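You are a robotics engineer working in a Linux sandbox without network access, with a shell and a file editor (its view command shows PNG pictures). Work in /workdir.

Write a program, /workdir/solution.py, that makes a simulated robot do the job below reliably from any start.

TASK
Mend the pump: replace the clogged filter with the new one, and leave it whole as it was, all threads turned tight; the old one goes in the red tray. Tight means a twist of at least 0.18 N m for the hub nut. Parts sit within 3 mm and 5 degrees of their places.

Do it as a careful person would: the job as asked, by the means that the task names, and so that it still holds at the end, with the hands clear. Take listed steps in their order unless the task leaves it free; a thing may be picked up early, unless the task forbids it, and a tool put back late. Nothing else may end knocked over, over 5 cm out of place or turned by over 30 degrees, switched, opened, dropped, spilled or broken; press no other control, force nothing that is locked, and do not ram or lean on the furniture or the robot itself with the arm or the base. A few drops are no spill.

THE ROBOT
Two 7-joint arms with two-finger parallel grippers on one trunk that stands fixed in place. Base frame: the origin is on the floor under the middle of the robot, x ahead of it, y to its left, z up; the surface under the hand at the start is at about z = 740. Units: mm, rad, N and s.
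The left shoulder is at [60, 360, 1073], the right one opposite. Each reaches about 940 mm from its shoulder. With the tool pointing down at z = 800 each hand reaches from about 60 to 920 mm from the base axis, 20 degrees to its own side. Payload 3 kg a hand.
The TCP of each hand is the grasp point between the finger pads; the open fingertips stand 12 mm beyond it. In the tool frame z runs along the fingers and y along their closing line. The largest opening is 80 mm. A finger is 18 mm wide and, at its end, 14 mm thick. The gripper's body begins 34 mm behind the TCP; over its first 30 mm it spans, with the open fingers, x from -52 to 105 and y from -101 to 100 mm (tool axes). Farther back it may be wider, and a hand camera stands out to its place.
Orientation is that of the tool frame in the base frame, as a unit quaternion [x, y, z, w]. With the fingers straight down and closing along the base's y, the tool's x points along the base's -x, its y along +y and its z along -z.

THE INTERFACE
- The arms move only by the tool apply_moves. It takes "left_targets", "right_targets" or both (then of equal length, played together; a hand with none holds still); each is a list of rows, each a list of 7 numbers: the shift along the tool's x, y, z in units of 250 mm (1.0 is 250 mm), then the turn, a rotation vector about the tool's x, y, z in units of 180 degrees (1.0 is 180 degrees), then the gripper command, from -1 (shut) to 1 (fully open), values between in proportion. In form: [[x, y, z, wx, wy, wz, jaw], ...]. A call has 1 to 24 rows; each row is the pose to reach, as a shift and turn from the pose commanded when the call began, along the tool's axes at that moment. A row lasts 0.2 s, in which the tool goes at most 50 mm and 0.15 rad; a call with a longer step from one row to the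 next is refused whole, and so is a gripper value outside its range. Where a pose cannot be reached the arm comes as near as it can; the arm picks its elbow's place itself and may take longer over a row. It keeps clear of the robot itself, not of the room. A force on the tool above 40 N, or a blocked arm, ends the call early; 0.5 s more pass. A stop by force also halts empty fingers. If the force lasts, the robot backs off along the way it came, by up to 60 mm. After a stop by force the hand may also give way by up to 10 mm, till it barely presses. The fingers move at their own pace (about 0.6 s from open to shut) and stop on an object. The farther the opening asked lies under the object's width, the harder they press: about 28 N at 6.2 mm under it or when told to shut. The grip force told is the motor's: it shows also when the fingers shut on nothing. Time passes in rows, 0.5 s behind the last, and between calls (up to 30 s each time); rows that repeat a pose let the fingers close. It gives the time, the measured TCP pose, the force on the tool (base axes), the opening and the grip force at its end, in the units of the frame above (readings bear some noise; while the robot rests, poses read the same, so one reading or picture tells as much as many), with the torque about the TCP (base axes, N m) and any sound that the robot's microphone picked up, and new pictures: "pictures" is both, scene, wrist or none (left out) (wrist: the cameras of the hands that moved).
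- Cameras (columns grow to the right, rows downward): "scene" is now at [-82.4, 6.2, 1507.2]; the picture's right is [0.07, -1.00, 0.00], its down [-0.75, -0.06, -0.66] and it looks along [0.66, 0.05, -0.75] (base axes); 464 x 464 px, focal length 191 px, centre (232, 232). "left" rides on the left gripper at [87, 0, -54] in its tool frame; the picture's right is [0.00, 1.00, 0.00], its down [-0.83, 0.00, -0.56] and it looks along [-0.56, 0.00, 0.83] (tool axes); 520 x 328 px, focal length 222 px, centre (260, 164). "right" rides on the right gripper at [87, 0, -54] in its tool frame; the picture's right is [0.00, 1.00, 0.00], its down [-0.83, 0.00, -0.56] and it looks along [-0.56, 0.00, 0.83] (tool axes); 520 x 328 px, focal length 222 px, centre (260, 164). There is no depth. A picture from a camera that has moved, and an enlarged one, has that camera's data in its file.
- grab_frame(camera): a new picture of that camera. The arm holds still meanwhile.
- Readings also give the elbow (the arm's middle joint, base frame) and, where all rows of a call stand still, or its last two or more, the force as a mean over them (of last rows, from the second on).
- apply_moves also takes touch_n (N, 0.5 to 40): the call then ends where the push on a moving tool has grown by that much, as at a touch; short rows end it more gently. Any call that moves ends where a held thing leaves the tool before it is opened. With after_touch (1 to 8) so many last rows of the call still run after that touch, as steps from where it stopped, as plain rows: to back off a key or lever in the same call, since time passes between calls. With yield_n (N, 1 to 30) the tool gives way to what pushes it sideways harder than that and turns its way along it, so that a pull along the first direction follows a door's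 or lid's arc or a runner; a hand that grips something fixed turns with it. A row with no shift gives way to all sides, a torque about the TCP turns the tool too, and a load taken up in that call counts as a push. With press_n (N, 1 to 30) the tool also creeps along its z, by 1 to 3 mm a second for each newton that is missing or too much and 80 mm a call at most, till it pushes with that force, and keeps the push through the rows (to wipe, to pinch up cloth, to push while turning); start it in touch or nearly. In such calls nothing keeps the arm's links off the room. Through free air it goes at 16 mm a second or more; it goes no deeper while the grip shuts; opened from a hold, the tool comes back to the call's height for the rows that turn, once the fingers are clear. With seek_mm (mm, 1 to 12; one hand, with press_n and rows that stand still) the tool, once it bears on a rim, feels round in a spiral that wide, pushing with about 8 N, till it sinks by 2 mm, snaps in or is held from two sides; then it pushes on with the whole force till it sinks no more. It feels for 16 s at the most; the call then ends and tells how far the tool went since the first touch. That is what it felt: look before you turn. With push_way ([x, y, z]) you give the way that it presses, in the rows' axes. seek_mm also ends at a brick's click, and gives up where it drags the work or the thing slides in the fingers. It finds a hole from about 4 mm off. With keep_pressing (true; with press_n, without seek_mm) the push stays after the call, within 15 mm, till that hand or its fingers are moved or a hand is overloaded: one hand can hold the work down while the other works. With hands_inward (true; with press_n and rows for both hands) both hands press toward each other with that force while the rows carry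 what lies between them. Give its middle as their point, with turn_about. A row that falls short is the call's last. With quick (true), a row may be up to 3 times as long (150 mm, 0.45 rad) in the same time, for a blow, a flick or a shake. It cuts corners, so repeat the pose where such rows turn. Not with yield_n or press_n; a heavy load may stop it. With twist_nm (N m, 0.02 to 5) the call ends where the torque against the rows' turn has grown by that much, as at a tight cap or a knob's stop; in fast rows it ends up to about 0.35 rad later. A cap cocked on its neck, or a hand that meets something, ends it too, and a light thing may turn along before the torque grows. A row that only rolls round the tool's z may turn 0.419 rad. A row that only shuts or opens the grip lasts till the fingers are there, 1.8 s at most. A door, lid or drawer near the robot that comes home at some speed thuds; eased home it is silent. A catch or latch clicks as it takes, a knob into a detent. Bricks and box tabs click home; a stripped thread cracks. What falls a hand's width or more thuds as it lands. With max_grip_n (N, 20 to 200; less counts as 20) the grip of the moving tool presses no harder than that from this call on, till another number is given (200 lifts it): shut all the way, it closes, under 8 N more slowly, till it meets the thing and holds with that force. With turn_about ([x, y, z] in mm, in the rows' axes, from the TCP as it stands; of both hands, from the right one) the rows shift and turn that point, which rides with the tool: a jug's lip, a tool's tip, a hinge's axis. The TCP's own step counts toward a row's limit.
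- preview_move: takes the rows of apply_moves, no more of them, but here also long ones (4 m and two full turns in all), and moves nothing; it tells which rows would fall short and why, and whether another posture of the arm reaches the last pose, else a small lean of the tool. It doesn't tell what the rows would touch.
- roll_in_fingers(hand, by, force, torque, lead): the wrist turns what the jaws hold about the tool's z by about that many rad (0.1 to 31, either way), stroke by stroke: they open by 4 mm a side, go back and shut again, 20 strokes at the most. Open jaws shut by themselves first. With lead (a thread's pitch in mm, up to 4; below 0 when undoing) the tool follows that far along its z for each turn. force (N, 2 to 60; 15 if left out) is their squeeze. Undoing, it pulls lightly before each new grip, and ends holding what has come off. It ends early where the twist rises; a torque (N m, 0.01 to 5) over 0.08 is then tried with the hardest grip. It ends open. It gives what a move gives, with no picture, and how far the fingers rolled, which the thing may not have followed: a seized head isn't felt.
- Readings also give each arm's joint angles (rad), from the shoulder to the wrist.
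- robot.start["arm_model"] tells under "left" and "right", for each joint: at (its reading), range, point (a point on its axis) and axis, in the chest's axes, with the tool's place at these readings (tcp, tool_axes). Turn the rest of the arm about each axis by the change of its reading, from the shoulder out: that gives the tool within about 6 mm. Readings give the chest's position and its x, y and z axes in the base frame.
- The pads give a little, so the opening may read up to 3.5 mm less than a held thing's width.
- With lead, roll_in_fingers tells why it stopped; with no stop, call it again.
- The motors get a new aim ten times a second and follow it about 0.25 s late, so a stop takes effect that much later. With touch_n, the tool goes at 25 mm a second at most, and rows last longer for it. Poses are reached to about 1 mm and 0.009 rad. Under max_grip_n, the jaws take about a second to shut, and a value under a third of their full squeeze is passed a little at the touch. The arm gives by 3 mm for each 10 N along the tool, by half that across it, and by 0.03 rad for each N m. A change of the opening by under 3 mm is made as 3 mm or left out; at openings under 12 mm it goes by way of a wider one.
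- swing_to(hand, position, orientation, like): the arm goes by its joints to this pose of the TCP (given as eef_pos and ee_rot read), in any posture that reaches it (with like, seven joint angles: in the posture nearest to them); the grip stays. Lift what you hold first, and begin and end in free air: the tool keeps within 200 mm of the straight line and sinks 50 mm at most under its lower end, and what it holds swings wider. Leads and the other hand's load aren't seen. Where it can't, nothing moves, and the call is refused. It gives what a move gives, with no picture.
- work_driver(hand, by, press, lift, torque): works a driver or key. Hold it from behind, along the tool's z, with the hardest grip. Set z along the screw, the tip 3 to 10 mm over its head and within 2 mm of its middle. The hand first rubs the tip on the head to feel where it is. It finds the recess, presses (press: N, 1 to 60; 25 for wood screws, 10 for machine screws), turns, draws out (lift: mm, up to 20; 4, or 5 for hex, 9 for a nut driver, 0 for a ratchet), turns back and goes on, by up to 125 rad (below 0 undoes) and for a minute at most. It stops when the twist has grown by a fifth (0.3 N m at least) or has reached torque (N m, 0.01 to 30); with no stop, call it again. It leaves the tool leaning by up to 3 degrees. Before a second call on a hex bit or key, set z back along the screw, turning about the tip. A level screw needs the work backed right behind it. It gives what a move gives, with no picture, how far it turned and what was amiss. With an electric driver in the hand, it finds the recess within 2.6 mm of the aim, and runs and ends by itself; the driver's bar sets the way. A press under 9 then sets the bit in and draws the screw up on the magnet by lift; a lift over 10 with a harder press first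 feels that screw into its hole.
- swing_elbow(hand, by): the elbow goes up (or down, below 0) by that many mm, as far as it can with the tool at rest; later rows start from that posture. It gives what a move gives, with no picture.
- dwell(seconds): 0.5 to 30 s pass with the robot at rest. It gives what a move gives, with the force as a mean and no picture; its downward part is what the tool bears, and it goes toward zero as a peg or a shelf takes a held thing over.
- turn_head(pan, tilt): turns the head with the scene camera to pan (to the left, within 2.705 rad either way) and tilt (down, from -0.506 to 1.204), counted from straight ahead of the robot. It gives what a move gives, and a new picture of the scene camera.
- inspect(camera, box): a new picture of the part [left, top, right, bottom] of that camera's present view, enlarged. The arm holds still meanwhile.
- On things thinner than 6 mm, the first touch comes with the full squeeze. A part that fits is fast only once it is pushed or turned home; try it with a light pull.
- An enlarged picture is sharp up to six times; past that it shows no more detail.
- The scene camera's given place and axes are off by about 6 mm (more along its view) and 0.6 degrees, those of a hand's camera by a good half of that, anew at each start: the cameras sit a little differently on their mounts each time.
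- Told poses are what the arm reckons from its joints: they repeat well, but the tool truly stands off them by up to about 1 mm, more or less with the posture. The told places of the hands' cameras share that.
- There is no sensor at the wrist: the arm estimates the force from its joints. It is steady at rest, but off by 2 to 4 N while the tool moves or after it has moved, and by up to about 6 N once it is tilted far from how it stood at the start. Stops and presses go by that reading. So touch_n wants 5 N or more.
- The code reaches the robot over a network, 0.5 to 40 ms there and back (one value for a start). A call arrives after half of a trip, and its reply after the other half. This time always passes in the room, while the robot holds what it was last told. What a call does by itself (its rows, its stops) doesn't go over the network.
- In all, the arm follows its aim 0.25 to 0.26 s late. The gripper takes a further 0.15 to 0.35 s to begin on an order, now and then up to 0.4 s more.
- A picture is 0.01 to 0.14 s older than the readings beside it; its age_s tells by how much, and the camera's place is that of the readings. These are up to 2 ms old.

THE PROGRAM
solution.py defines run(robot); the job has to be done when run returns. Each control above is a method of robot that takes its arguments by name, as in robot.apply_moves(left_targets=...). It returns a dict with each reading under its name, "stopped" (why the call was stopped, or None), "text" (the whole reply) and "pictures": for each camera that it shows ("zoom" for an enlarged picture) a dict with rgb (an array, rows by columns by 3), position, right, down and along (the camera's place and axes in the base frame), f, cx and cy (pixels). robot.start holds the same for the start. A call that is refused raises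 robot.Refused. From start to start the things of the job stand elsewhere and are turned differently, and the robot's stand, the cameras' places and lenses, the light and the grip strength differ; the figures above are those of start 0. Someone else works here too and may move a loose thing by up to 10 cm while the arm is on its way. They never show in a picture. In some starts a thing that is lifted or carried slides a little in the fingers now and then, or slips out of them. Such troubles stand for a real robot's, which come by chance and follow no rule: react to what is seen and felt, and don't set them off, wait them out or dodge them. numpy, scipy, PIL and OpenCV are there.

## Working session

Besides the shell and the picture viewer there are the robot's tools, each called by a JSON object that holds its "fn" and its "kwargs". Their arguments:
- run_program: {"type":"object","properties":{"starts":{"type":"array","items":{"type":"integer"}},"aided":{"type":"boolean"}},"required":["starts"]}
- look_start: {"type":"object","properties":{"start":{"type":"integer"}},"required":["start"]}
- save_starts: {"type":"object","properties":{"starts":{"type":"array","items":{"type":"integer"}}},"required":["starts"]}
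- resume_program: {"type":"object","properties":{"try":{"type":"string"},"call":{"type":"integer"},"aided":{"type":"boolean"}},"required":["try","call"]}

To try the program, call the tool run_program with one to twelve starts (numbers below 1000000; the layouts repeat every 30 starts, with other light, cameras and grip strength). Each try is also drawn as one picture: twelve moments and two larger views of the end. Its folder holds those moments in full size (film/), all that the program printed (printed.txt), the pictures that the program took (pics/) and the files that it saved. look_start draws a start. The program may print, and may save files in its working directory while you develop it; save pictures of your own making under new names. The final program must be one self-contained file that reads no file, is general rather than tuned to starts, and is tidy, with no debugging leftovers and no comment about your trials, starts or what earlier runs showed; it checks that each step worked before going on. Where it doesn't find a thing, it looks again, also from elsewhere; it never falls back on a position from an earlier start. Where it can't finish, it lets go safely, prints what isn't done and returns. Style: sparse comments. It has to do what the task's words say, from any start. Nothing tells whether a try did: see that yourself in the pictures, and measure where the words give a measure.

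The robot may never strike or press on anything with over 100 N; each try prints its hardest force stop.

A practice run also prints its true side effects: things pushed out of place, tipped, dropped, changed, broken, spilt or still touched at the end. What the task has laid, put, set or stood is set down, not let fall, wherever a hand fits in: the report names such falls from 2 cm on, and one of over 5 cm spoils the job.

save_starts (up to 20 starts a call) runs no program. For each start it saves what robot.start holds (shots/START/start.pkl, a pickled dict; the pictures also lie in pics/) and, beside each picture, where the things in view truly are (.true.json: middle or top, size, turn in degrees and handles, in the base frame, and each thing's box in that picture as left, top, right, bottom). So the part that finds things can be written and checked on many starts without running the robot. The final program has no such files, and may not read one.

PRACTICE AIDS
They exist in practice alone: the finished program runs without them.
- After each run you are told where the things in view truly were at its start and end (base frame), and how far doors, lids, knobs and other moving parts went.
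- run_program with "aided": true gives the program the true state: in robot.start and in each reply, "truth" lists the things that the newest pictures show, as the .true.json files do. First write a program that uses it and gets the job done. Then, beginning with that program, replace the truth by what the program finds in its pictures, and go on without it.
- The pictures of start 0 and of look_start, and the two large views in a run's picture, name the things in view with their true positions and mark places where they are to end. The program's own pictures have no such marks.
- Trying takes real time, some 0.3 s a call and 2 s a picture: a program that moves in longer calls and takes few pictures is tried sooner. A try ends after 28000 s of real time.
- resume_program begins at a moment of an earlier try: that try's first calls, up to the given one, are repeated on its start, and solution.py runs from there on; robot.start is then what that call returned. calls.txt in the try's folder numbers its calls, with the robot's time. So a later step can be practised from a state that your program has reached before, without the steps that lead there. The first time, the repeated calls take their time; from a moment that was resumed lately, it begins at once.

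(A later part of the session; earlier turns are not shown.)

View /workdir/pics/m.png

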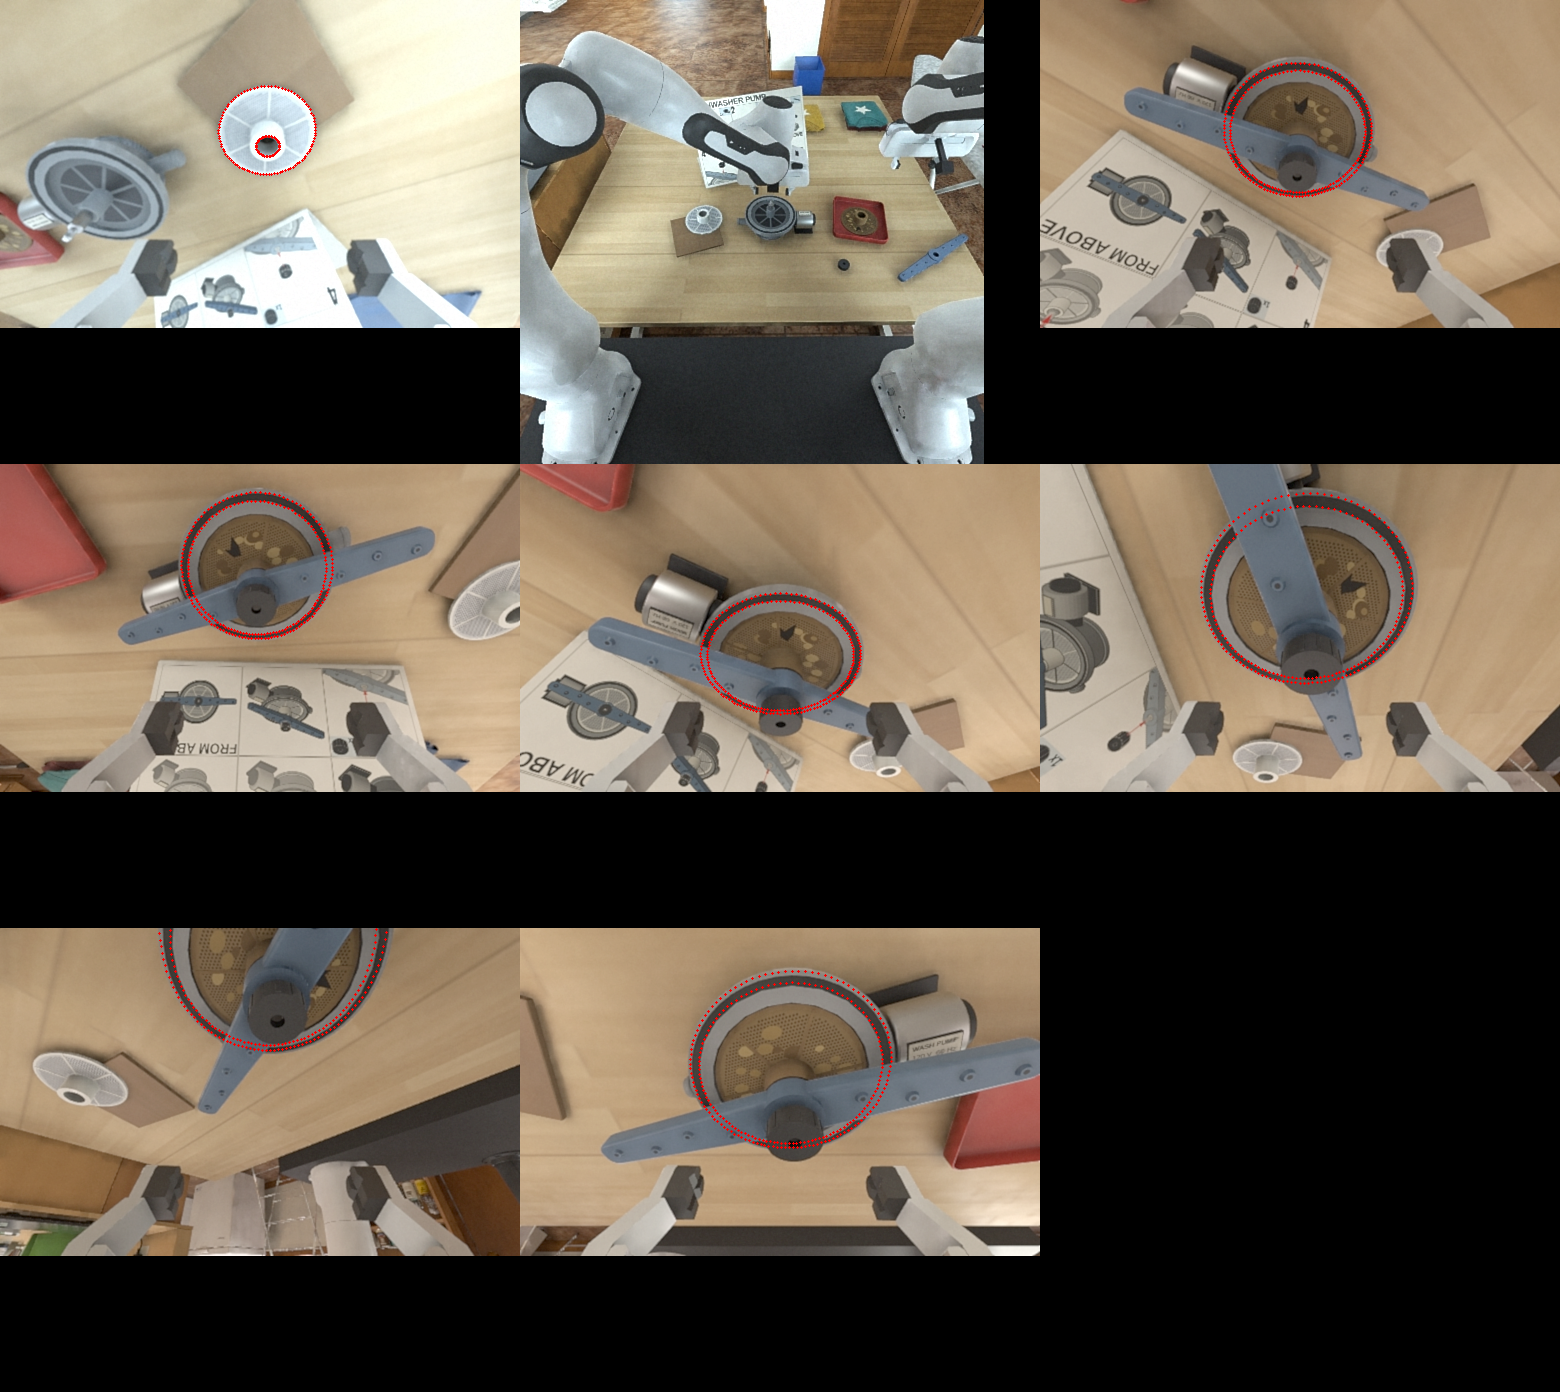

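```bash
cd /workdir; awk '/nut missing/{f=1} f' runs/016_start2/log.txt | grep -v 'tighten>roll\|# twist\|open\|grip_nut r' | awk '/TRUE/{if(!t)print; t=1; next}{t=0; print}' | sed 's/fit_nut>//; s/screw_on>//' | cut -c1-190 | tail -42; echo; grep -B3 -A3 '40 N\|above' runs/016_start3/log.txt | cut -c1-220;  grep '# twist' runs/016_start3/log.txt | awk '{printf "%s:%s ",$3,$4}'; grep 'SLIP\|None\|False\|seek' runs/016_start3/log.txt | cut -c1-200
```

```text
  TRUE N[476,21,860] y-113 t0 f850
256 364.7 grip_nut>roll r 13  [475.8, 21.9, 865.1] q3,7 0.7 -2.96 F [0.2, 2.2, 0.5] Tz -0.12 g 46.2 
258 367.1 grip_nut>shut r 1  [475.4, 21.1, 865.5] q3,7 0.693 -2.93 F [1.1, 0.8, -0.5] Tz -0.16 g 30.6 
  TRUE N[476,21,860] y-112 t0 f850
259 372.4 roll r 12 {'twist_nm': 0.3} [475.9, 21.1, 864.2] q3,7 -0.129 1.48 F [-0.2, 2.4, -1.3] Tz -0.09 g 30.3 
  TRUE N[476,21,859] y-23 t0 f849
261 376.4 grip_nut>roll r 13  [475.3, 21.6, 864.6] q3,7 0.695 -2.946 F [0.6, 1.5, -0.4] Tz -0.16 g 46.2 
263 378.9 grip_nut>shut r 1  [476.1, 21.6, 863.6] q3,7 0.689 -2.934 F [1.0, 1.7, -0.8] Tz -0.14 g 30.9 
264 381.4 roll r 12 {'twist_nm': 0.3} [476.1, 21.1, 863.1] q3,7 0.382 -1.25 F [0.5, 3.7, -1.1] Tz -0.01 g 30.3 stopped in row 6 (right hand): the torque grew by the amount
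  TRUE N[476,21,858] y-124 t0 f849
266 382.8 tighten>grip_nut>shut r 1  [476.2, 21.1, 863.1] q3,7 0.41 -1.388 F [0.4, 4.1, -0.2] Tz -0.02 g 30.3 
  TRUE N[476,21,858] y-117 t0 f849
284 397.0 grip_nut>roll r 6  [475.5, 21.0, 863.5] q3,7 0.703 -2.941 F [0.8, 2.0, -0.4] Tz 0.03 g 46.2 
286 399.0 grip_nut>shut r 1  [476.2, 21.6, 863.7] q3,7 0.702 -2.927 F [3.1, -0.2, 0.1] Tz -0.05 g 30.3 
  TRUE F[476,21,809] y14 t0 f794
287 405.7 roll r 19 {'twist_nm': 0.2} [475.7, 21.1, 863.1] q3,7 0.297 -0.728 F [-3.1, -0.3, 0.1] Tz -0.03 g 30.3 
  TRUE F[476,21,810] y14 t0 f794 N[476,21,858] y70 t0 f848
288 407.2 roll r 19 {'twist_nm': 0.2} [475.6, 21.1, 863.0] q3,7 0.246 -0.429 F [0.7, 1.5, -1.0] Tz -0.16 g 30.3 stopped in row 3 (right hand): the torque grew by the amount
  TRUE N[476,21,858] y52 t0 f848
290 409.4 tighten>grip_nut>roll r 3  [475.2, 21.3, 863.2] q3,7 0.426 -1.377 F [0.7, 2.2, 0.3] Tz -0.11 g 46.2 
292 411.8 tighten>grip_nut>shut r 1  [476.3, 21.1, 862.1] q3,7 0.428 -1.37 F [0.4, 2.2, 1.7] Tz 0.0 g 31.6 
  TRUE N[476,21,858] y50 t0 f848
310 425.9 grip_nut>roll r 6  [476.7, 21.3, 862.2] q3,7 0.724 -2.927 F [1.1, 1.8, -0.9] Tz 0.02 g 45.6 
312 428.3 grip_nut>shut r 1  [475.8, 21.4, 862.5] q3,7 0.719 -2.915 F [2.1, 1.0, -0.5] Tz -0.01 g 31.6 
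313 433.8 roll r 19 {'twist_nm': 0.2} [475.7, 21.6, 861.7] q3,7 0.318 -0.724 F [3.7, 1.2, 0.8] Tz 0.05 g 31.6 
  TRUE N[476,21,857] y-122 t0 f848
314 439.3 roll r 19 {'twist_nm': 0.2} [475.8, 21.3, 861.2] q3,7 -0.072 1.503 F [4.3, 3.7, 0.7] Tz 0.08 g 31.6 
  TRUE N[476,21,857] y101 t0 f847
316 443.3 grip_nut>roll r 13  [474.6, 22.2, 863.1] q3,7 0.74 -2.911 F [0.0, 2.9, 0.3] Tz -0.04 g 45.6 
318 445.8 grip_nut>shut r 1  [475.9, 21.3, 861.8] q3,7 0.74 -2.913 F [-1.5, 5.7, -0.1] Tz -0.08 g 32.0 
319 447.3 roll r 19 {'twist_nm': 0.2} [475.8, 21.3, 861.7] q3,7 0.688 -2.625 F [0.2, 4.0, 0.3] Tz -0.11 g 32.0 stopped in row 3 (right hand): the torque grew by the amount
  TRUE N[476,21,857] y82 t0 f847
321 449.7 tighten>grip_nut>roll r 4  [476.1, 21.0, 862.1] q3,7 0.452 -1.372 F [0.3, 3.8, -0.3] Tz -0.11 g 46.2 
323 452.1 tighten>grip_nut>shut r 1  [475.3, 22.0, 862.0] q3,7 0.449 -1.365 F [1.7, 5.1, -0.6] Tz -0.06 g 32.3 
  TRUE N[476,21,857] y83 t0 f847
336 462.9 let_go>go r 3  [475.1, 21.3, 907.8] q3,7 0.41 -1.0 F [0.9, 3.0, 1.8] Tz -0.1 g 49.3 
337 464.4 look_at_pump>travel>go r 5  [475.7, 21.8, 896.5] q3,7 0.476 -1.436 F [0.9, 1.8, 0.0] Tz 0.15 g 49.3 
338 grab_frame right look_at_pump>look
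  # pump [475.99  21.   802.48]
  # spindle hub nut [476.06  21.05 848.27] [0.78]
  # nut [ 0.07  0.05 45.79] -0.16737444420299713
339 468.6 rest>travel>go r 18  [480.8, -400.2, 1041.3] q3,7 0.14 -0.147 F [-0.1, 1.9, -0.1] Tz 0.19 g 79.9 

150 216.1 fit_filter>onto_spindle>open l 1  [582.1, 19.3, 832.1] q3,7 0.281 -0.393 F [-0.6, 0.3, 2.4] Tz 0.23 g 53.2 
151 217.0 fit_filter>go l 2  [580.7, 19.0, 849.1] q3,7 0.295 -0.403 F [-1.1, -0.5, -0.2] Tz -0.01 g 53.2 
152 218.1 fit_filter>open l 1  [580.8, 19.0, 848.7] q3,7 0.293 -0.403 F [-1.7, -0.5, -0.6] Tz -0.03 g 31.2 
153 219.8 fit_filter l 12 {'press_n': 28} [582.6, 19.0, 837.6] q3,7 0.286 -0.4 F [-1.2, 0.6, 3.1] Tz 0.28 g 31.2 stopped in row 7 (left hand): the force on the tool passed i stops so far=1, the hardest at 40 N
  TRUE F[582,18,809] y57 t0 f794
  # pressed [ 1.37 -0.27 36.03]
154 220.8 fit_filter>go l 2  [582.0, 19.1, 867.3] q3,7 0.305 -0.414 F [-1.0, -1.5, 0.2] Tz 0.18 g 31.2  stops so far=1, the hardest at 40 N
  TRUE F[582,18,810] y57 t0 f794
155 222.2 look_at_pump>travel>go l 2  [581.2, 18.8, 896.7] q3,7 0.321 -0.426 F [-1.0, -1.8, -0.1] Tz 0.12 g 80.2  stops so far=1, the hardest at 40 N
156 grab_frame left fit_filter>look_at_pump>look
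  # pump [581.25  19.05 801.57]
  # spindle new filter [581.38  18.93 794.86] [0.97]
  # seated (array([ 0.13, -0.12, -6.71]), np.float64(0.24967568060052855), np.float64(0.3018182913305274))
157 224.9 rest>travel>go l 11  [479.7, 400.2, 1040.4] q3,7 0.024 -0.103 F [0.2, -1.4, 1.0] Tz 0.11 g 80.2  stops so far=1, the hardest at 40 N
158 228.1 pick>travel>go r 13  [336.3, -85.9, 887.9] q3,7 -0.031 -0.773 F [-1.5, -1.3, -0.9] Tz 0.1 g 63.8  stops so far=1, the hardest at 40 N
159 229.2 pick>travel>go r 3  [336.9, -85.5, 810.7] q3,7 -0.014 -0.822 F [-2.5, -1.0, -0.1] Tz 0.16 g 63.8  stops so far=1, the hardest at 40 N
160 grab_frame right fit_arm>pick>look
  # pick spray arm [336.6  -85.61 740.83] (array([336.4 , -85.6 , 740.83]), np.float64(0.2), np.float64(-89.9))
161 230.1 grip>travel>go r 2  [336.9, -85.5, 777.6] q3,7 -0.01 -0.815 F [-1.7, -0.4, -0.3] Tz 0.25 g 63.8  stops so far=1, the hardest at 40 N
162 232.0 pick>grip>feel r 7 {'touch_n': 7.0} [336.5, -85.5, 754.5] q3,7 -0.017 -0.81 F [-1.6, -0.4, -1.4] Tz 0.11 g 63.8  stops so far=1, the hardest at 40 N
163 233.8 pick>grip>shut r 1  [336.0, -85.3, 754.6] q3,7 -0.009 -0.813 F [-1.6, -0.4, -1.4] Tz 0.09 g 41.4  stops so far=1, the hardest at 40 N
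  TRUE A[336,-85,750] y-90 t0 f740
164 grab_frame right pick>grip>look
  # grip spray arm [ -0.08   0.   -13.67] (array([ -0.08,   0.  , -13.67]), array([ 0.24, -0.24, -0.22]))
165 235.2 fit_arm>lift>go r 4  [336.0, -85.6, 775.0] q3,7 -0.012 -0.81 F [-0.3, -0.4, -2.3] Tz 0.19 g 41.4  stops so far=1, the hardest at 40 N
  TRUE A[336,-85,770] y-90 t0 f760
166 236.5 carry>travel>go r 4  [336.3, -85.5, 890.9] q3,7 -0.01 -0.792 F [-1.4, 0.4, -1.7] Tz 0.05 g 41.4  stops so far=1, the hardest at 40 N
  TRUE A[337,-85,886] y-90 t0 f876
167 238.4 carry>travel>go r 7  [581.0, 17.7, 889.9] q3,7 -0.065 -1.442 F [-1.5, -1.4, -1.7] Tz 0.14 g 41.4  stops so far=1, the hardest at 40 N
  TRUE A[581,18,885] y-63 t0 f875
168 grab_frame right onto_spindle>thread_on>look
  # load [ -0.08   0.   -13.67] [ 0.24 -0.24 -0.22] True
  # pump [580.81  17.95 801.93]
169 239.4 carry>travel>go r 2  [580.4, 17.7, 883.4] q3,7 -0.063 -1.442 F [-2.1, -0.7, -1.4] Tz 0.15 g 41.4  stops so far=1, the hardest at 40 N
  TRUE A[581,18,879] y-63 t0 f869
170 241.7 thread_on>lower>feel r 9 {'touch_n': 7.0} [580.6, 17.9, 853.9] q3,7 -0.056 -1.442 F [-2.0, -1.4, -1.2] Tz 0.18 g 41.4  stops so far=1, the hardest at 40 N
  TRUE A[581,18,849] y-63 t0 f839
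  # threaded [580.73  17.84 840.23]
171 243.2 onto_spindle>lower>feel r 5 {'touch_n': 7.0} [580.7, 18.4, 842.5] q3,7 -0.079 -1.456 F [-2.0, -3.7, 2.7] Tz 0.23 g 41.4  stops so far=1, the hardest at 40 N
  TRUE F[582,18,809] y57 t0 f794 A[581,18,838] y-63 t0 f828
  # arm missing -0.09763075776345431
172 244.7 onto_spindle>let_go>open r 1  [580.7, 18.4, 842.4] q3,7 -0.077 -1.456 F [-3.9, -2.7, -0.9] Tz 0.22 g 57.4  stops so far=1, the hardest at 40 N
  TRUE F[582,18,810] y57 t0 f794 A[581,19,838] y-63 t0 f828
173 245.9 onto_spindle>let_go>go r 3  [579.5, 18.3, 884.9] q3,7 -0.075 -1.447 F [-1.8, 0.3, -1.2] Tz 0.18 g 57.4  stops so far=1, the hardest at 40 N
174 grab_frame right fit_arm>look
  # spindle spray arm [580.75  17.94 828.6 ] [1.  0.4]
  # arm (array([-0.06, -0.01, 26.66]), np.float64(0.22277085527798463), np.float64(-0.11253989549848527))
175 249.4 pick>travel>go r 15  [439.8, -426.8, 890.2] q3,7 -0.599 -0.187 F [-2.1, -0.6, -0.1] Tz 0.13 g 54.3  stops so far=1, the hardest at 40 N
176 250.7 pick>unwind>go r 4  [439.8, -426.8, 950.3] q3,7 -0.494 0.178 F [-3.0, -0.1, -0.2] Tz 0.03 g 54.3  stops so far=1, the hardest at 40 N
177 252.3 fit_nut>pick>unwind r swing_to {'hand': 'right', 'position': [439.8, -426.8, 950.3], 'orientation': [0.088, 0.996, -0.001, 0.0], 'like': [-0.17410137137007478, -0.11975547747007301, 0.0, 2.768, 0.0, 0.503, 0.0]
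  # unwind [0.391, -0.145, -0.599, 2.768, -0.168, 0.503, -0.187] [-0.229, -0.29, 0.059, 2.737, 0.026, 0.696, -0.016]
178 253.6 pick>travel>go r 4  [437.8, -426.5, 889.1] q3,7 0.016 -0.307 F [-0.3, -0.6, -1.0] Tz 0.11 g 54.3  stops so far=1, the hardest at 40 N
179 254.8 pick>travel>go r 3  [438.0, -426.3, 809.9] q3,7 0.012 -0.298 F [-3.3, -1.3, -2.2] Tz 0.09 g 54.3  stops so far=1, the hardest at 40 N
180 grab_frame right fit_nut>pick>look
  # pick hub nut [ 437.8 -426.   740.7] (array([ 436.5 , -426.14,  740.7 ]), np.float64(0.0), np.float64(7.3))
181 255.7 grip>travel>go r 2  [435.8, -426.6, 778.4] q3,7 -0.017 -0.276 F [-1.0, -0.6, -1.3] Tz 0.05 g 54.3  stops so far=1, the hardest at 40 N
182 257.6 pick>grip>feel r 7 {'touch_n': 7.0} [437.1, -425.4, 754.2] q3,7 0.005 -0.288 F [-1.7, -0.9, -0.9] Tz 0.16 g 54.3  stops so far=1, the hardest at 40 N
183 259.2 pick>grip>shut r 1  [437.1, -425.5, 754.2] q3,7 0.005 -0.291 F [-1.5, -1.2, -1.0] Tz 0.17 g 30.0  stops so far=1, the hardest at 40 N
  TRUE N[437,-425,750] y121 t0 f740
184 grab_frame right pick>grip>look
  # grip hub nut [ -0.67   0.   -13.5 ] (array([ -0.67,   0.  , -13.5 ]), array([-0.12, -0.11,  0.11]))
185 260.6 fit_nut>lift>go r 4  [437.0, -425.5, 774.4] q3,7 0.01 -0.293 F [-1.6, -1.0, 0.5] Tz 0.04 g 30.0  stops so far=1, the hardest at 40 N
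  TRUE N[437,-425,770] y121 t0 f760
186 261.9 carry>travel>go r 4  [436.5, -425.5, 890.1] q3,7 0.021 -0.309 F [-1.3, 0.1, -1.9] Tz 0.08 g 30.0  stops so far=1, the hardest at 40 N
  TRUE N[437,-426,886] y121 t0 f876
187 264.8 carry>travel>go r 12  [581.9, 18.2, 891.7] q3,7 0.379 -0.138 F [-1.3, -0.3, -1.7] Tz 0.18 g 30.0  stops so far=1, the hardest at 40 N
  TRUE N[582,18,887] y166 t0 f877
188 grab_frame right fit_nut>thread_on>look
  # load [ -0.67   0.   -13.5 ] [-0.12 -0.11  0.11] True
  # pump [580.69  18.   801.93]
189 265.7 carry>travel>go r 2  [580.9, 18.8, 881.9] q3,7 0.372 -0.131 F [-2.3, 0.6, -2.7] Tz 0.05 g 30.0  stops so far=1, the hardest at 40 N
  TRUE N[581,19,877] y166 t0 f868
190 267.2 thread_on>lower>feel r 5 {'touch_n': 7.0} [581.0, 18.5, 869.8] q3,7 0.365 -0.126 F [-2.4, -0.8, -3.1] Tz 0.09 g 30.0  stops so far=1, the hardest at 40 N
  TRUE N[581,18,865] y166 t0 f855
  # threaded [580.51  17.92 856.31]
191 268.1 fit_nut>lower>feel r 2 {'touch_n': 7.0} [580.9, 18.6, 868.8] q3,7 0.363 -0.124 F [-2.3, -0.6, -2.3] Tz 0.06 g 30.0 stopped in row 2 (right hand): the force on the tool changed stops so far=1, the hardest at 40 
  TRUE F[581,18,810] y57 t0 f794 A[580,18,838] y-63 t0 f828 N[581,18,864] y166 t0 f855
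  # nut missing -0.1266685716518623
192 269.0 fit_nut>open r 1  [580.9, 18.6, 868.8] q3,7 0.363 -0.124 F [-2.2, -0.6, -2.3] Tz 0.05 g 46.0  stops so far=1, the hardest at 40 N
193 269.7 screw_on>grip_nut>open r 1  [580.9, 18.6, 868.8] q3,7 0.363 -0.124 F [-2.1, -0.6, -2.3] Tz 0.05 g 46.0  stops so far=1, the hardest at 40 N
194 271.8 screw_on>grip_nut>roll r 8  [581.2, 17.9, 869.1] q3,7 0.857 -2.847 F [-1.3, 0.6, -0.9] Tz 0.11 g 46.0  stops so far=1, the hardest at 40 N
195 272.5 fit_nut>screw_on>grip_nut r 1  [580.0, 18.6, 869.2] q3,7 0.853 -2.826 F [-1.1, 0.6, -1.5] Tz 0.16 g 46.0  stops so far=1, the hardest at 40 N
196 274.2 screw_on>grip_nut>shut r 1  [580.5, 18.1, 869.3] q3,7 0.853 -2.826 F [-1.2, 0.4, -1.2] Tz 0.14 g 31.5  stops so far=1, the hardest at 40 N
197 277.1 fit_nut>screw_on>roll r 12 {'twist_nm': 0.3} [580.7, 18.0, 868.2] q3,7 0.016 1.55 F [-0.9, -0.6, -1.1] Tz 0.02 g 31.5  stops so far=1, the hardest at 40 N
  TRUE N[581,18,863] y-109 t0 f854
198 278.0 screw_on>grip_nut>open r 1  [580.9, 19.0, 868.3] q3,7 0.019 1.546 F [-0.2, -0.5, -1.6] Tz 0.03 g 46.4  stops so far=1, the hardest at 40 N
  TRUE N[581,18,863] y-110 t0 f854
199 281.1 screw_on>grip_nut>roll r 13  [580.8, 18.9, 868.8] q3,7 0.855 -2.838 F [-2.0, -0.5, -1.6] Tz 0.2 g 46.4  stops so far=1, the hardest at 40 N
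200 281.8 fit_nut>screw_on>grip_nut r 1  [580.1, 17.9, 867.6] q3,7 0.853 -2.822 F [-1.1, -1.0, -0.7] Tz 0.12 g 46.4  stops so far=1, the hardest at 40 N
201 283.5 screw_on>grip_nut>shut r 1  [580.2, 17.9, 867.5] q3,7 0.853 -2.822 F [-0.9, -0.8, -0.6] Tz 0.14 g 30.8  stops so far=1, the hardest at 40 N
202 286.4 fit_nut>screw_on>roll r 12 {'twist_nm': 0.3} [580.5, 18.5, 866.5] q3,7 0.019 1.55 F [-2.1, 1.8, -1.8] Tz 0.04 g 30.0  stops so far=1, the hardest at 40 N
  TRUE N[581,18,862] y-28 t0 f853
203 287.5 screw_on>grip_nut>open r 1  [580.4, 17.7, 866.9] q3,7 0.019 1.552 F [-2.4, -2.4, -1.9] Tz 0.05 g 46.0  stops so far=1, the hardest at 40 N
  TRUE N[581,18,862] y-29 t0 f853
204 290.6 screw_on>grip_nut>roll r 13  [580.5, 17.3, 866.5] q3,7 0.86 -2.841 F [-1.4, -0.3, -0.5] Tz 0.13 g 46.0  stops so far=1, the hardest at 40 N
205 291.3 fit_nut>screw_on>grip_nut r 1  [580.3, 18.7, 867.7] q3,7 0.859 -2.827 F [-1.6, -0.8, 0.1] Tz 0.2 g 46.0  stops so far=1, the hardest at 40 N
206 293.0 screw_on>grip_nut>shut r 1  [580.5, 18.3, 867.7] q3,7 0.862 -2.831 F [-1.9, -0.5, -0.2] Tz 0.11 g 30.4  stops so far=1, the hardest at 40 N
207 295.9 fit_nut>screw_on>roll r 12 {'twist_nm': 0.3} [580.7, 18.1, 866.5] q3,7 0.023 1.553 F [-1.5, -0.4, -0.7] Tz -0.05 g 30.0  stops so far=1, the hardest at 40 N
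  TRUE N[581,18,861] y59 t0 f852
208 297.0 screw_on>grip_nut>open r 1  [580.7, 18.1, 866.5] q3,7 0.023 1.553 F [-1.4, -0.5, -0.8] Tz -0.04 g 46.0  stops so far=1, the hardest at 40 N
209 300.1 screw_on>grip_nut>roll r 13  [580.7, 18.0, 866.9] q3,7 0.867 -2.829 F [-1.4, -0.7, -0.1] Tz 0.01 g 46.0  stops so far=1, the hardest at 40 N
210 300.8 fit_nut>screw_on>grip_nut r 1  [581.0, 17.8, 866.9] q3,7 0.869 -2.833 F [-2.1, -1.1, -0.3] Tz 0.02 g 46.0  stops so far=1, the hardest at 40 N
211 302.4 screw_on>grip_nut>shut r 1  [580.5, 18.2, 867.0] q3,7 0.867 -2.833 F [-2.2, 0.6, -0.3] Tz 0.06 g 30.8  stops so far=1, the hardest at 40 N
  TRUE N[581,18,861] y60 t0 f852
212 306.2 fit_nut>screw_on>roll r 12 {'twist_nm': 0.3} [580.7, 18.2, 866.0] q3,7 0.005 1.538 F [-1.7, -0.6, -0.5] Tz 0.26 g 30.0  stops so far=1, the hardest at 40 N
  TRUE N[581,18,860] y151 t0 f851
213 307.1 screw_on>grip_nut>open r 1  [581.0, 18.7, 865.7] q3,7 0.007 1.536 F [-1.4, 0.0, -1.5] Tz 0.25 g 46.0  stops so far=1, the hardest at 40 N
214 310.2 screw_on>grip_nut>roll r 13  [580.9, 18.4, 865.8] q3,7 0.853 -2.836 F [-1.9, -0.5, 0.6] Tz -0.02 g 46.0  stops so far=1, the hardest at 40 N
215 310.9 fit_nut>screw_on>grip_nut r 1  [581.0, 18.3, 865.9] q3,7 0.848 -2.829 F [-2.0, -0.6, 0.7] Tz 0.03 g 46.0  stops so far=1, the hardest at 40 N
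216 312.5 screw_on>grip_nut>shut r 1  [580.5, 18.1, 866.0] q3,7 0.848 -2.829 F [-1.2, -2.0, 3.8] Tz 0.05 g 30.8  stops so far=1, the hardest at 40 N
  TRUE F[581,18,809] y57 t0 f794
217 316.2 fit_nut>screw_on>roll r 12 {'twist_nm': 0.3} [580.9, 18.1, 864.9] q3,7 0.009 1.541 F [-0.5, -0.3, 1.3] Tz 0.24 g 30.0  stops so far=1, the hardest at 40 N
  TRUE F[581,18,810] y57 t0 f794 N[581,18,859] y-120 t0 f850
218 317.1 screw_on>grip_nut>open r 1  [580.8, 17.6, 864.5] q3,7 0.009 1.543 F [0.0, -1.5, -1.4] Tz 0.19 g 46.0  stops so far=1, the hardest at 40 N
219 321.0 screw_on>grip_nut>roll r 13  [580.4, 18.1, 864.2] q3,7 0.853 -2.831 F [-1.7, 0.1, 0.0] Tz 0.06 g 46.0  stops so far=1, the hardest at 40 N
220 322.5 fit_nut>screw_on>grip_nut r 1  [581.2, 17.7, 865.3] q3,7 0.852 -2.827 F [-2.2, 1.5, -1.2] Tz -0.02 g 46.0  stops so far=1, the hardest at 40 N
221 324.1 screw_on>grip_nut>shut r 1  [580.2, 17.8, 865.2] q3,7 0.852 -2.827 F [-2.0, 1.8, -1.1] Tz -0.01 g 30.8  stops so far=1, the hardest at 40 N
  TRUE P[590,1,801] y-63 t0 f740
222 329.4 fit_nut>screw_on>roll r 12 {'twist_nm': 0.3} [580.6, 18.6, 864.5] q3,7 0.019 1.543 F [-0.9, 2.7, -0.9] Tz 0.05 g 30.0  stops so far=1, the hardest at 40 N
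  TRUE N[581,18,858] y-31 t0 f849
223 330.4 screw_on>grip_nut>open r 1  [580.8, 17.4, 864.4] q3,7 0.014 1.548 F [-0.6, 1.2, -0.4] Tz 0.02 g 46.0  stops so far=1, the hardest at 40 N
224 333.5 screw_on>grip_nut>roll r 13  [580.3, 17.6, 863.4] q3,7 0.857 -2.831 F [-1.3, -2.3, -1.8] Tz 0.02 g 46.0  stops so far=1, the hardest at 40 N
225 334.2 fit_nut>screw_on>grip_nut r 1  [580.5, 18.5, 864.4] q3,7 0.855 -2.817 F [-1.7, -1.6, -1.7] Tz 0.06 g 46.0  stops so far=1, the hardest at 40 N
226 335.8 screw_on>grip_nut>shut r 1  [580.7, 18.4, 864.4] q3,7 0.855 -2.819 F [-2.0, -1.5, -1.6] Tz 0.1 g 30.8  stops so far=1, the hardest at 40 N
227 338.7 fit_nut>screw_on>roll r 12 {'twist_nm': 0.3} [580.5, 18.8, 863.6] q3,7 0.023 1.557 F [-4.6, 0.5, -0.6] Tz 0.12 g 30.0  stops so far=1, the hardest at 40 N
  TRUE N[581,18,858] y60 t0 f848
228 339.8 screw_on>grip_nut>open r 1  [581.1, 18.6, 863.2] q3,7 0.024 1.55 F [-1.9, -1.3, 0.0] Tz 0.19 g 46.0  stops so far=1, the hardest at 40 N
229 342.9 screw_on>grip_nut>roll r 13  [581.0, 18.3, 863.5] q3,7 0.867 -2.834 F [-0.8, 0.6, -1.3] Tz 0.06 g 46.0  stops so far=1, the hardest at 40 N
230 343.6 fit_nut>screw_on>grip_nut r 1  [581.0, 17.7, 862.0] q3,7 0.862 -2.815 F [-1.1, 0.6, -1.0] Tz 0.14 g 46.0  stops so far=1, the hardest at 40 N
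231 344.8 screw_on>grip_nut>shut r 1  [580.7, 18.1, 862.0] q3,7 0.862 -2.815 F [-1.9, 1.9, -0.8] Tz 0.11 g 30.8  stops so far=1, the hardest at 40 N
  TRUE A[581,18,838] y-63 t0 f828
232 349.1 fit_nut>screw_on>roll r 19 {'twist_nm': 0.2} [580.7, 18.4, 861.6] q3,7 0.445 -0.63 F [0.4, 2.9, -0.2] Tz 0.15 g 30.0  stops so far=1, the hardest at 40 N
  TRUE N[581,18,857] y-74 t0 f848
233 353.4 fit_nut>screw_on>roll r 19 {'twist_nm': 0.2} [581.1, 18.0, 860.8] q3,7 0.031 1.389 F [-0.9, 1.2, -0.7] Tz -0.17 g 30.0 stopped in row 19 (right hand): the torque grew by the amoun stops so far=1, the hardest at
  TRUE F[581,18,810] y56 t0 f794 N[581,18,857] y160 t0 f847
234 354.5 tighten>grip_nut>open r 1  [581.0, 18.3, 861.2] q3,7 0.03 1.388 F [-2.5, 0.3, -0.5] Tz 0.09 g 46.4  stops so far=1, the hardest at 40 N
235 356.8 tighten>grip_nut>roll r 8  [580.9, 18.3, 861.9] q3,7 0.56 -1.302 F [-0.1, -0.3, -0.5] Tz 0.08 g 46.4  stops so far=1, the hardest at 40 N
236 357.5 screw_on>tighten>grip_nut r 1  [581.0, 18.3, 861.8] q3,7 0.552 -1.279 F [0.5, 0.4, -0.3] Tz 0.09 g 46.4  stops so far=1, the hardest at 40 N
237 359.1 tighten>grip_nut>shut r 1  [580.9, 18.2, 861.8] q3,7 0.552 -1.279 F [0.0, -0.2, 0.3] Tz 0.1 g 31.5  stops so far=1, the hardest at 40 N
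238 359.8 screw_on>tighten>roll r 1  [580.9, 18.2, 861.8] q3,7 0.546 -1.248 F [0.5, 0.2, -0.8] Tz 0.2 g 31.5  stops so far=1, the hardest at 40 N
  TRUE N[581,18,857] y158 t0 f847
  # twist 0 0.1 0.1 31.5
239 360.5 screw_on>tighten>roll r 1  [580.9, 18.2, 861.8] q3,7 0.539 -1.213 F [-0.6, -0.3, -1.0] Tz 0.26 g 31.5  stops so far=1, the hardest at 40 N
  TRUE N[581,18,857] y156 t0 f847
  # twist 1 0.16 0.1 31.5
240 361.2 screw_on>tighten>roll r 1  [580.9, 18.2, 861.8] q3,7 0.532 -1.176 F [-0.7, 0.6, -0.8] Tz 0.29 g 31.5  stops so far=1, the hardest at 40 N
  TRUE N[581,18,857] y153 t0 f847
  # twist 2 0.19 0.1 31.5
241 361.9 screw_on>tighten>roll r 1  [581.0, 18.2, 861.8] q3,7 0.525 -1.141 F [-1.6, -1.3, 0.0] Tz 0.33 g 31.5  stops so far=1, the hardest at 40 N
  TRUE N[581,18,857] y151 t0 f847
  # twist 3 0.23 0.1 31.5
242 362.7 screw_on>tighten>roll r 1  [581.0, 18.2, 861.8] q3,7 0.518 -1.107 F [-0.2, -0.4, -0.4] Tz 0.36 g 31.5  stops so far=1, the hardest at 40 N
  TRUE N[581,18,857] y149 t0 f847
  # twist 4 0.26 0.1 31.5
243 363.4 screw_on>tighten>roll r 1  [581.0, 18.2, 861.8] q3,7 0.511 -1.073 F [2.0, 0.2, -1.5] Tz 0.31 g 31.5  stops so far=1, the hardest at 40 N
  TRUE N[581,18,857] y147 t0 f847
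  # twist 5 0.21 0.1 31.5
244 364.1 screw_on>tighten>roll r 1  [581.0, 18.2, 861.8] q3,7 0.506 -1.044 F [0.0, 0.0, -1.6] Tz 0.6 g 31.5  stops so far=1, the hardest at 40 N
  TRUE N[581,18,857] y145 t0 f847
  # twist 6 0.5 0.1 31.5
245 364.8 screw_on>tighten>roll r 1  [581.0, 18.2, 861.8] q3,7 0.497 -1.004 F [0.5, 0.0, -0.2] Tz 0.43 g 31.5  stops so far=1, the hardest at 40 N
  TRUE N[581,18,857] y142 t0 f847
  # twist 7 0.33 0.1 31.5
246 365.9 fit_nut>let_go>open r 1  [581.0, 18.2, 861.8] q3,7 0.496 -0.995 F [-1.7, -1.2, -0.5] Tz 0.09 g 48.6  stops so far=1, the hardest at 40 N
247 367.0 fit_nut>let_go>go r 3  [580.8, 18.5, 906.3] q3,7 0.532 -1.025 F [-0.7, -0.8, -0.2] Tz 0.21 g 48.6  stops so far=1, the hardest at 40 N
248 368.1 look_at_pump>travel>go r 3  [580.4, 17.8, 896.7] q3,7 0.55 -1.166 F [-1.6, -0.9, 0.4] Tz 0.2 g 48.6  stops so far=1, the hardest at 40 N
249 grab_frame right fit_nut>look_at_pump>look
  # pump [580.55  17.64 801.93]
  # spindle hub nut [580.62  17.64 847.94] [0.67]
  # nut [ 0.07  0.   46.01] -0.6401510459845079
250 371.9 rest>travel>go r 16  [480.1, -401.0, 1038.7] q3,7 0.271 -0.195 F [-0.6, 0.6, -1.8] Tz 0.07 g 79.4  stops so far=1, the hardest at 40 N
0:0.1 1:0.16 2:0.19 3:0.23 4:0.26 5:0.21 6:0.5 7:0.33 
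```

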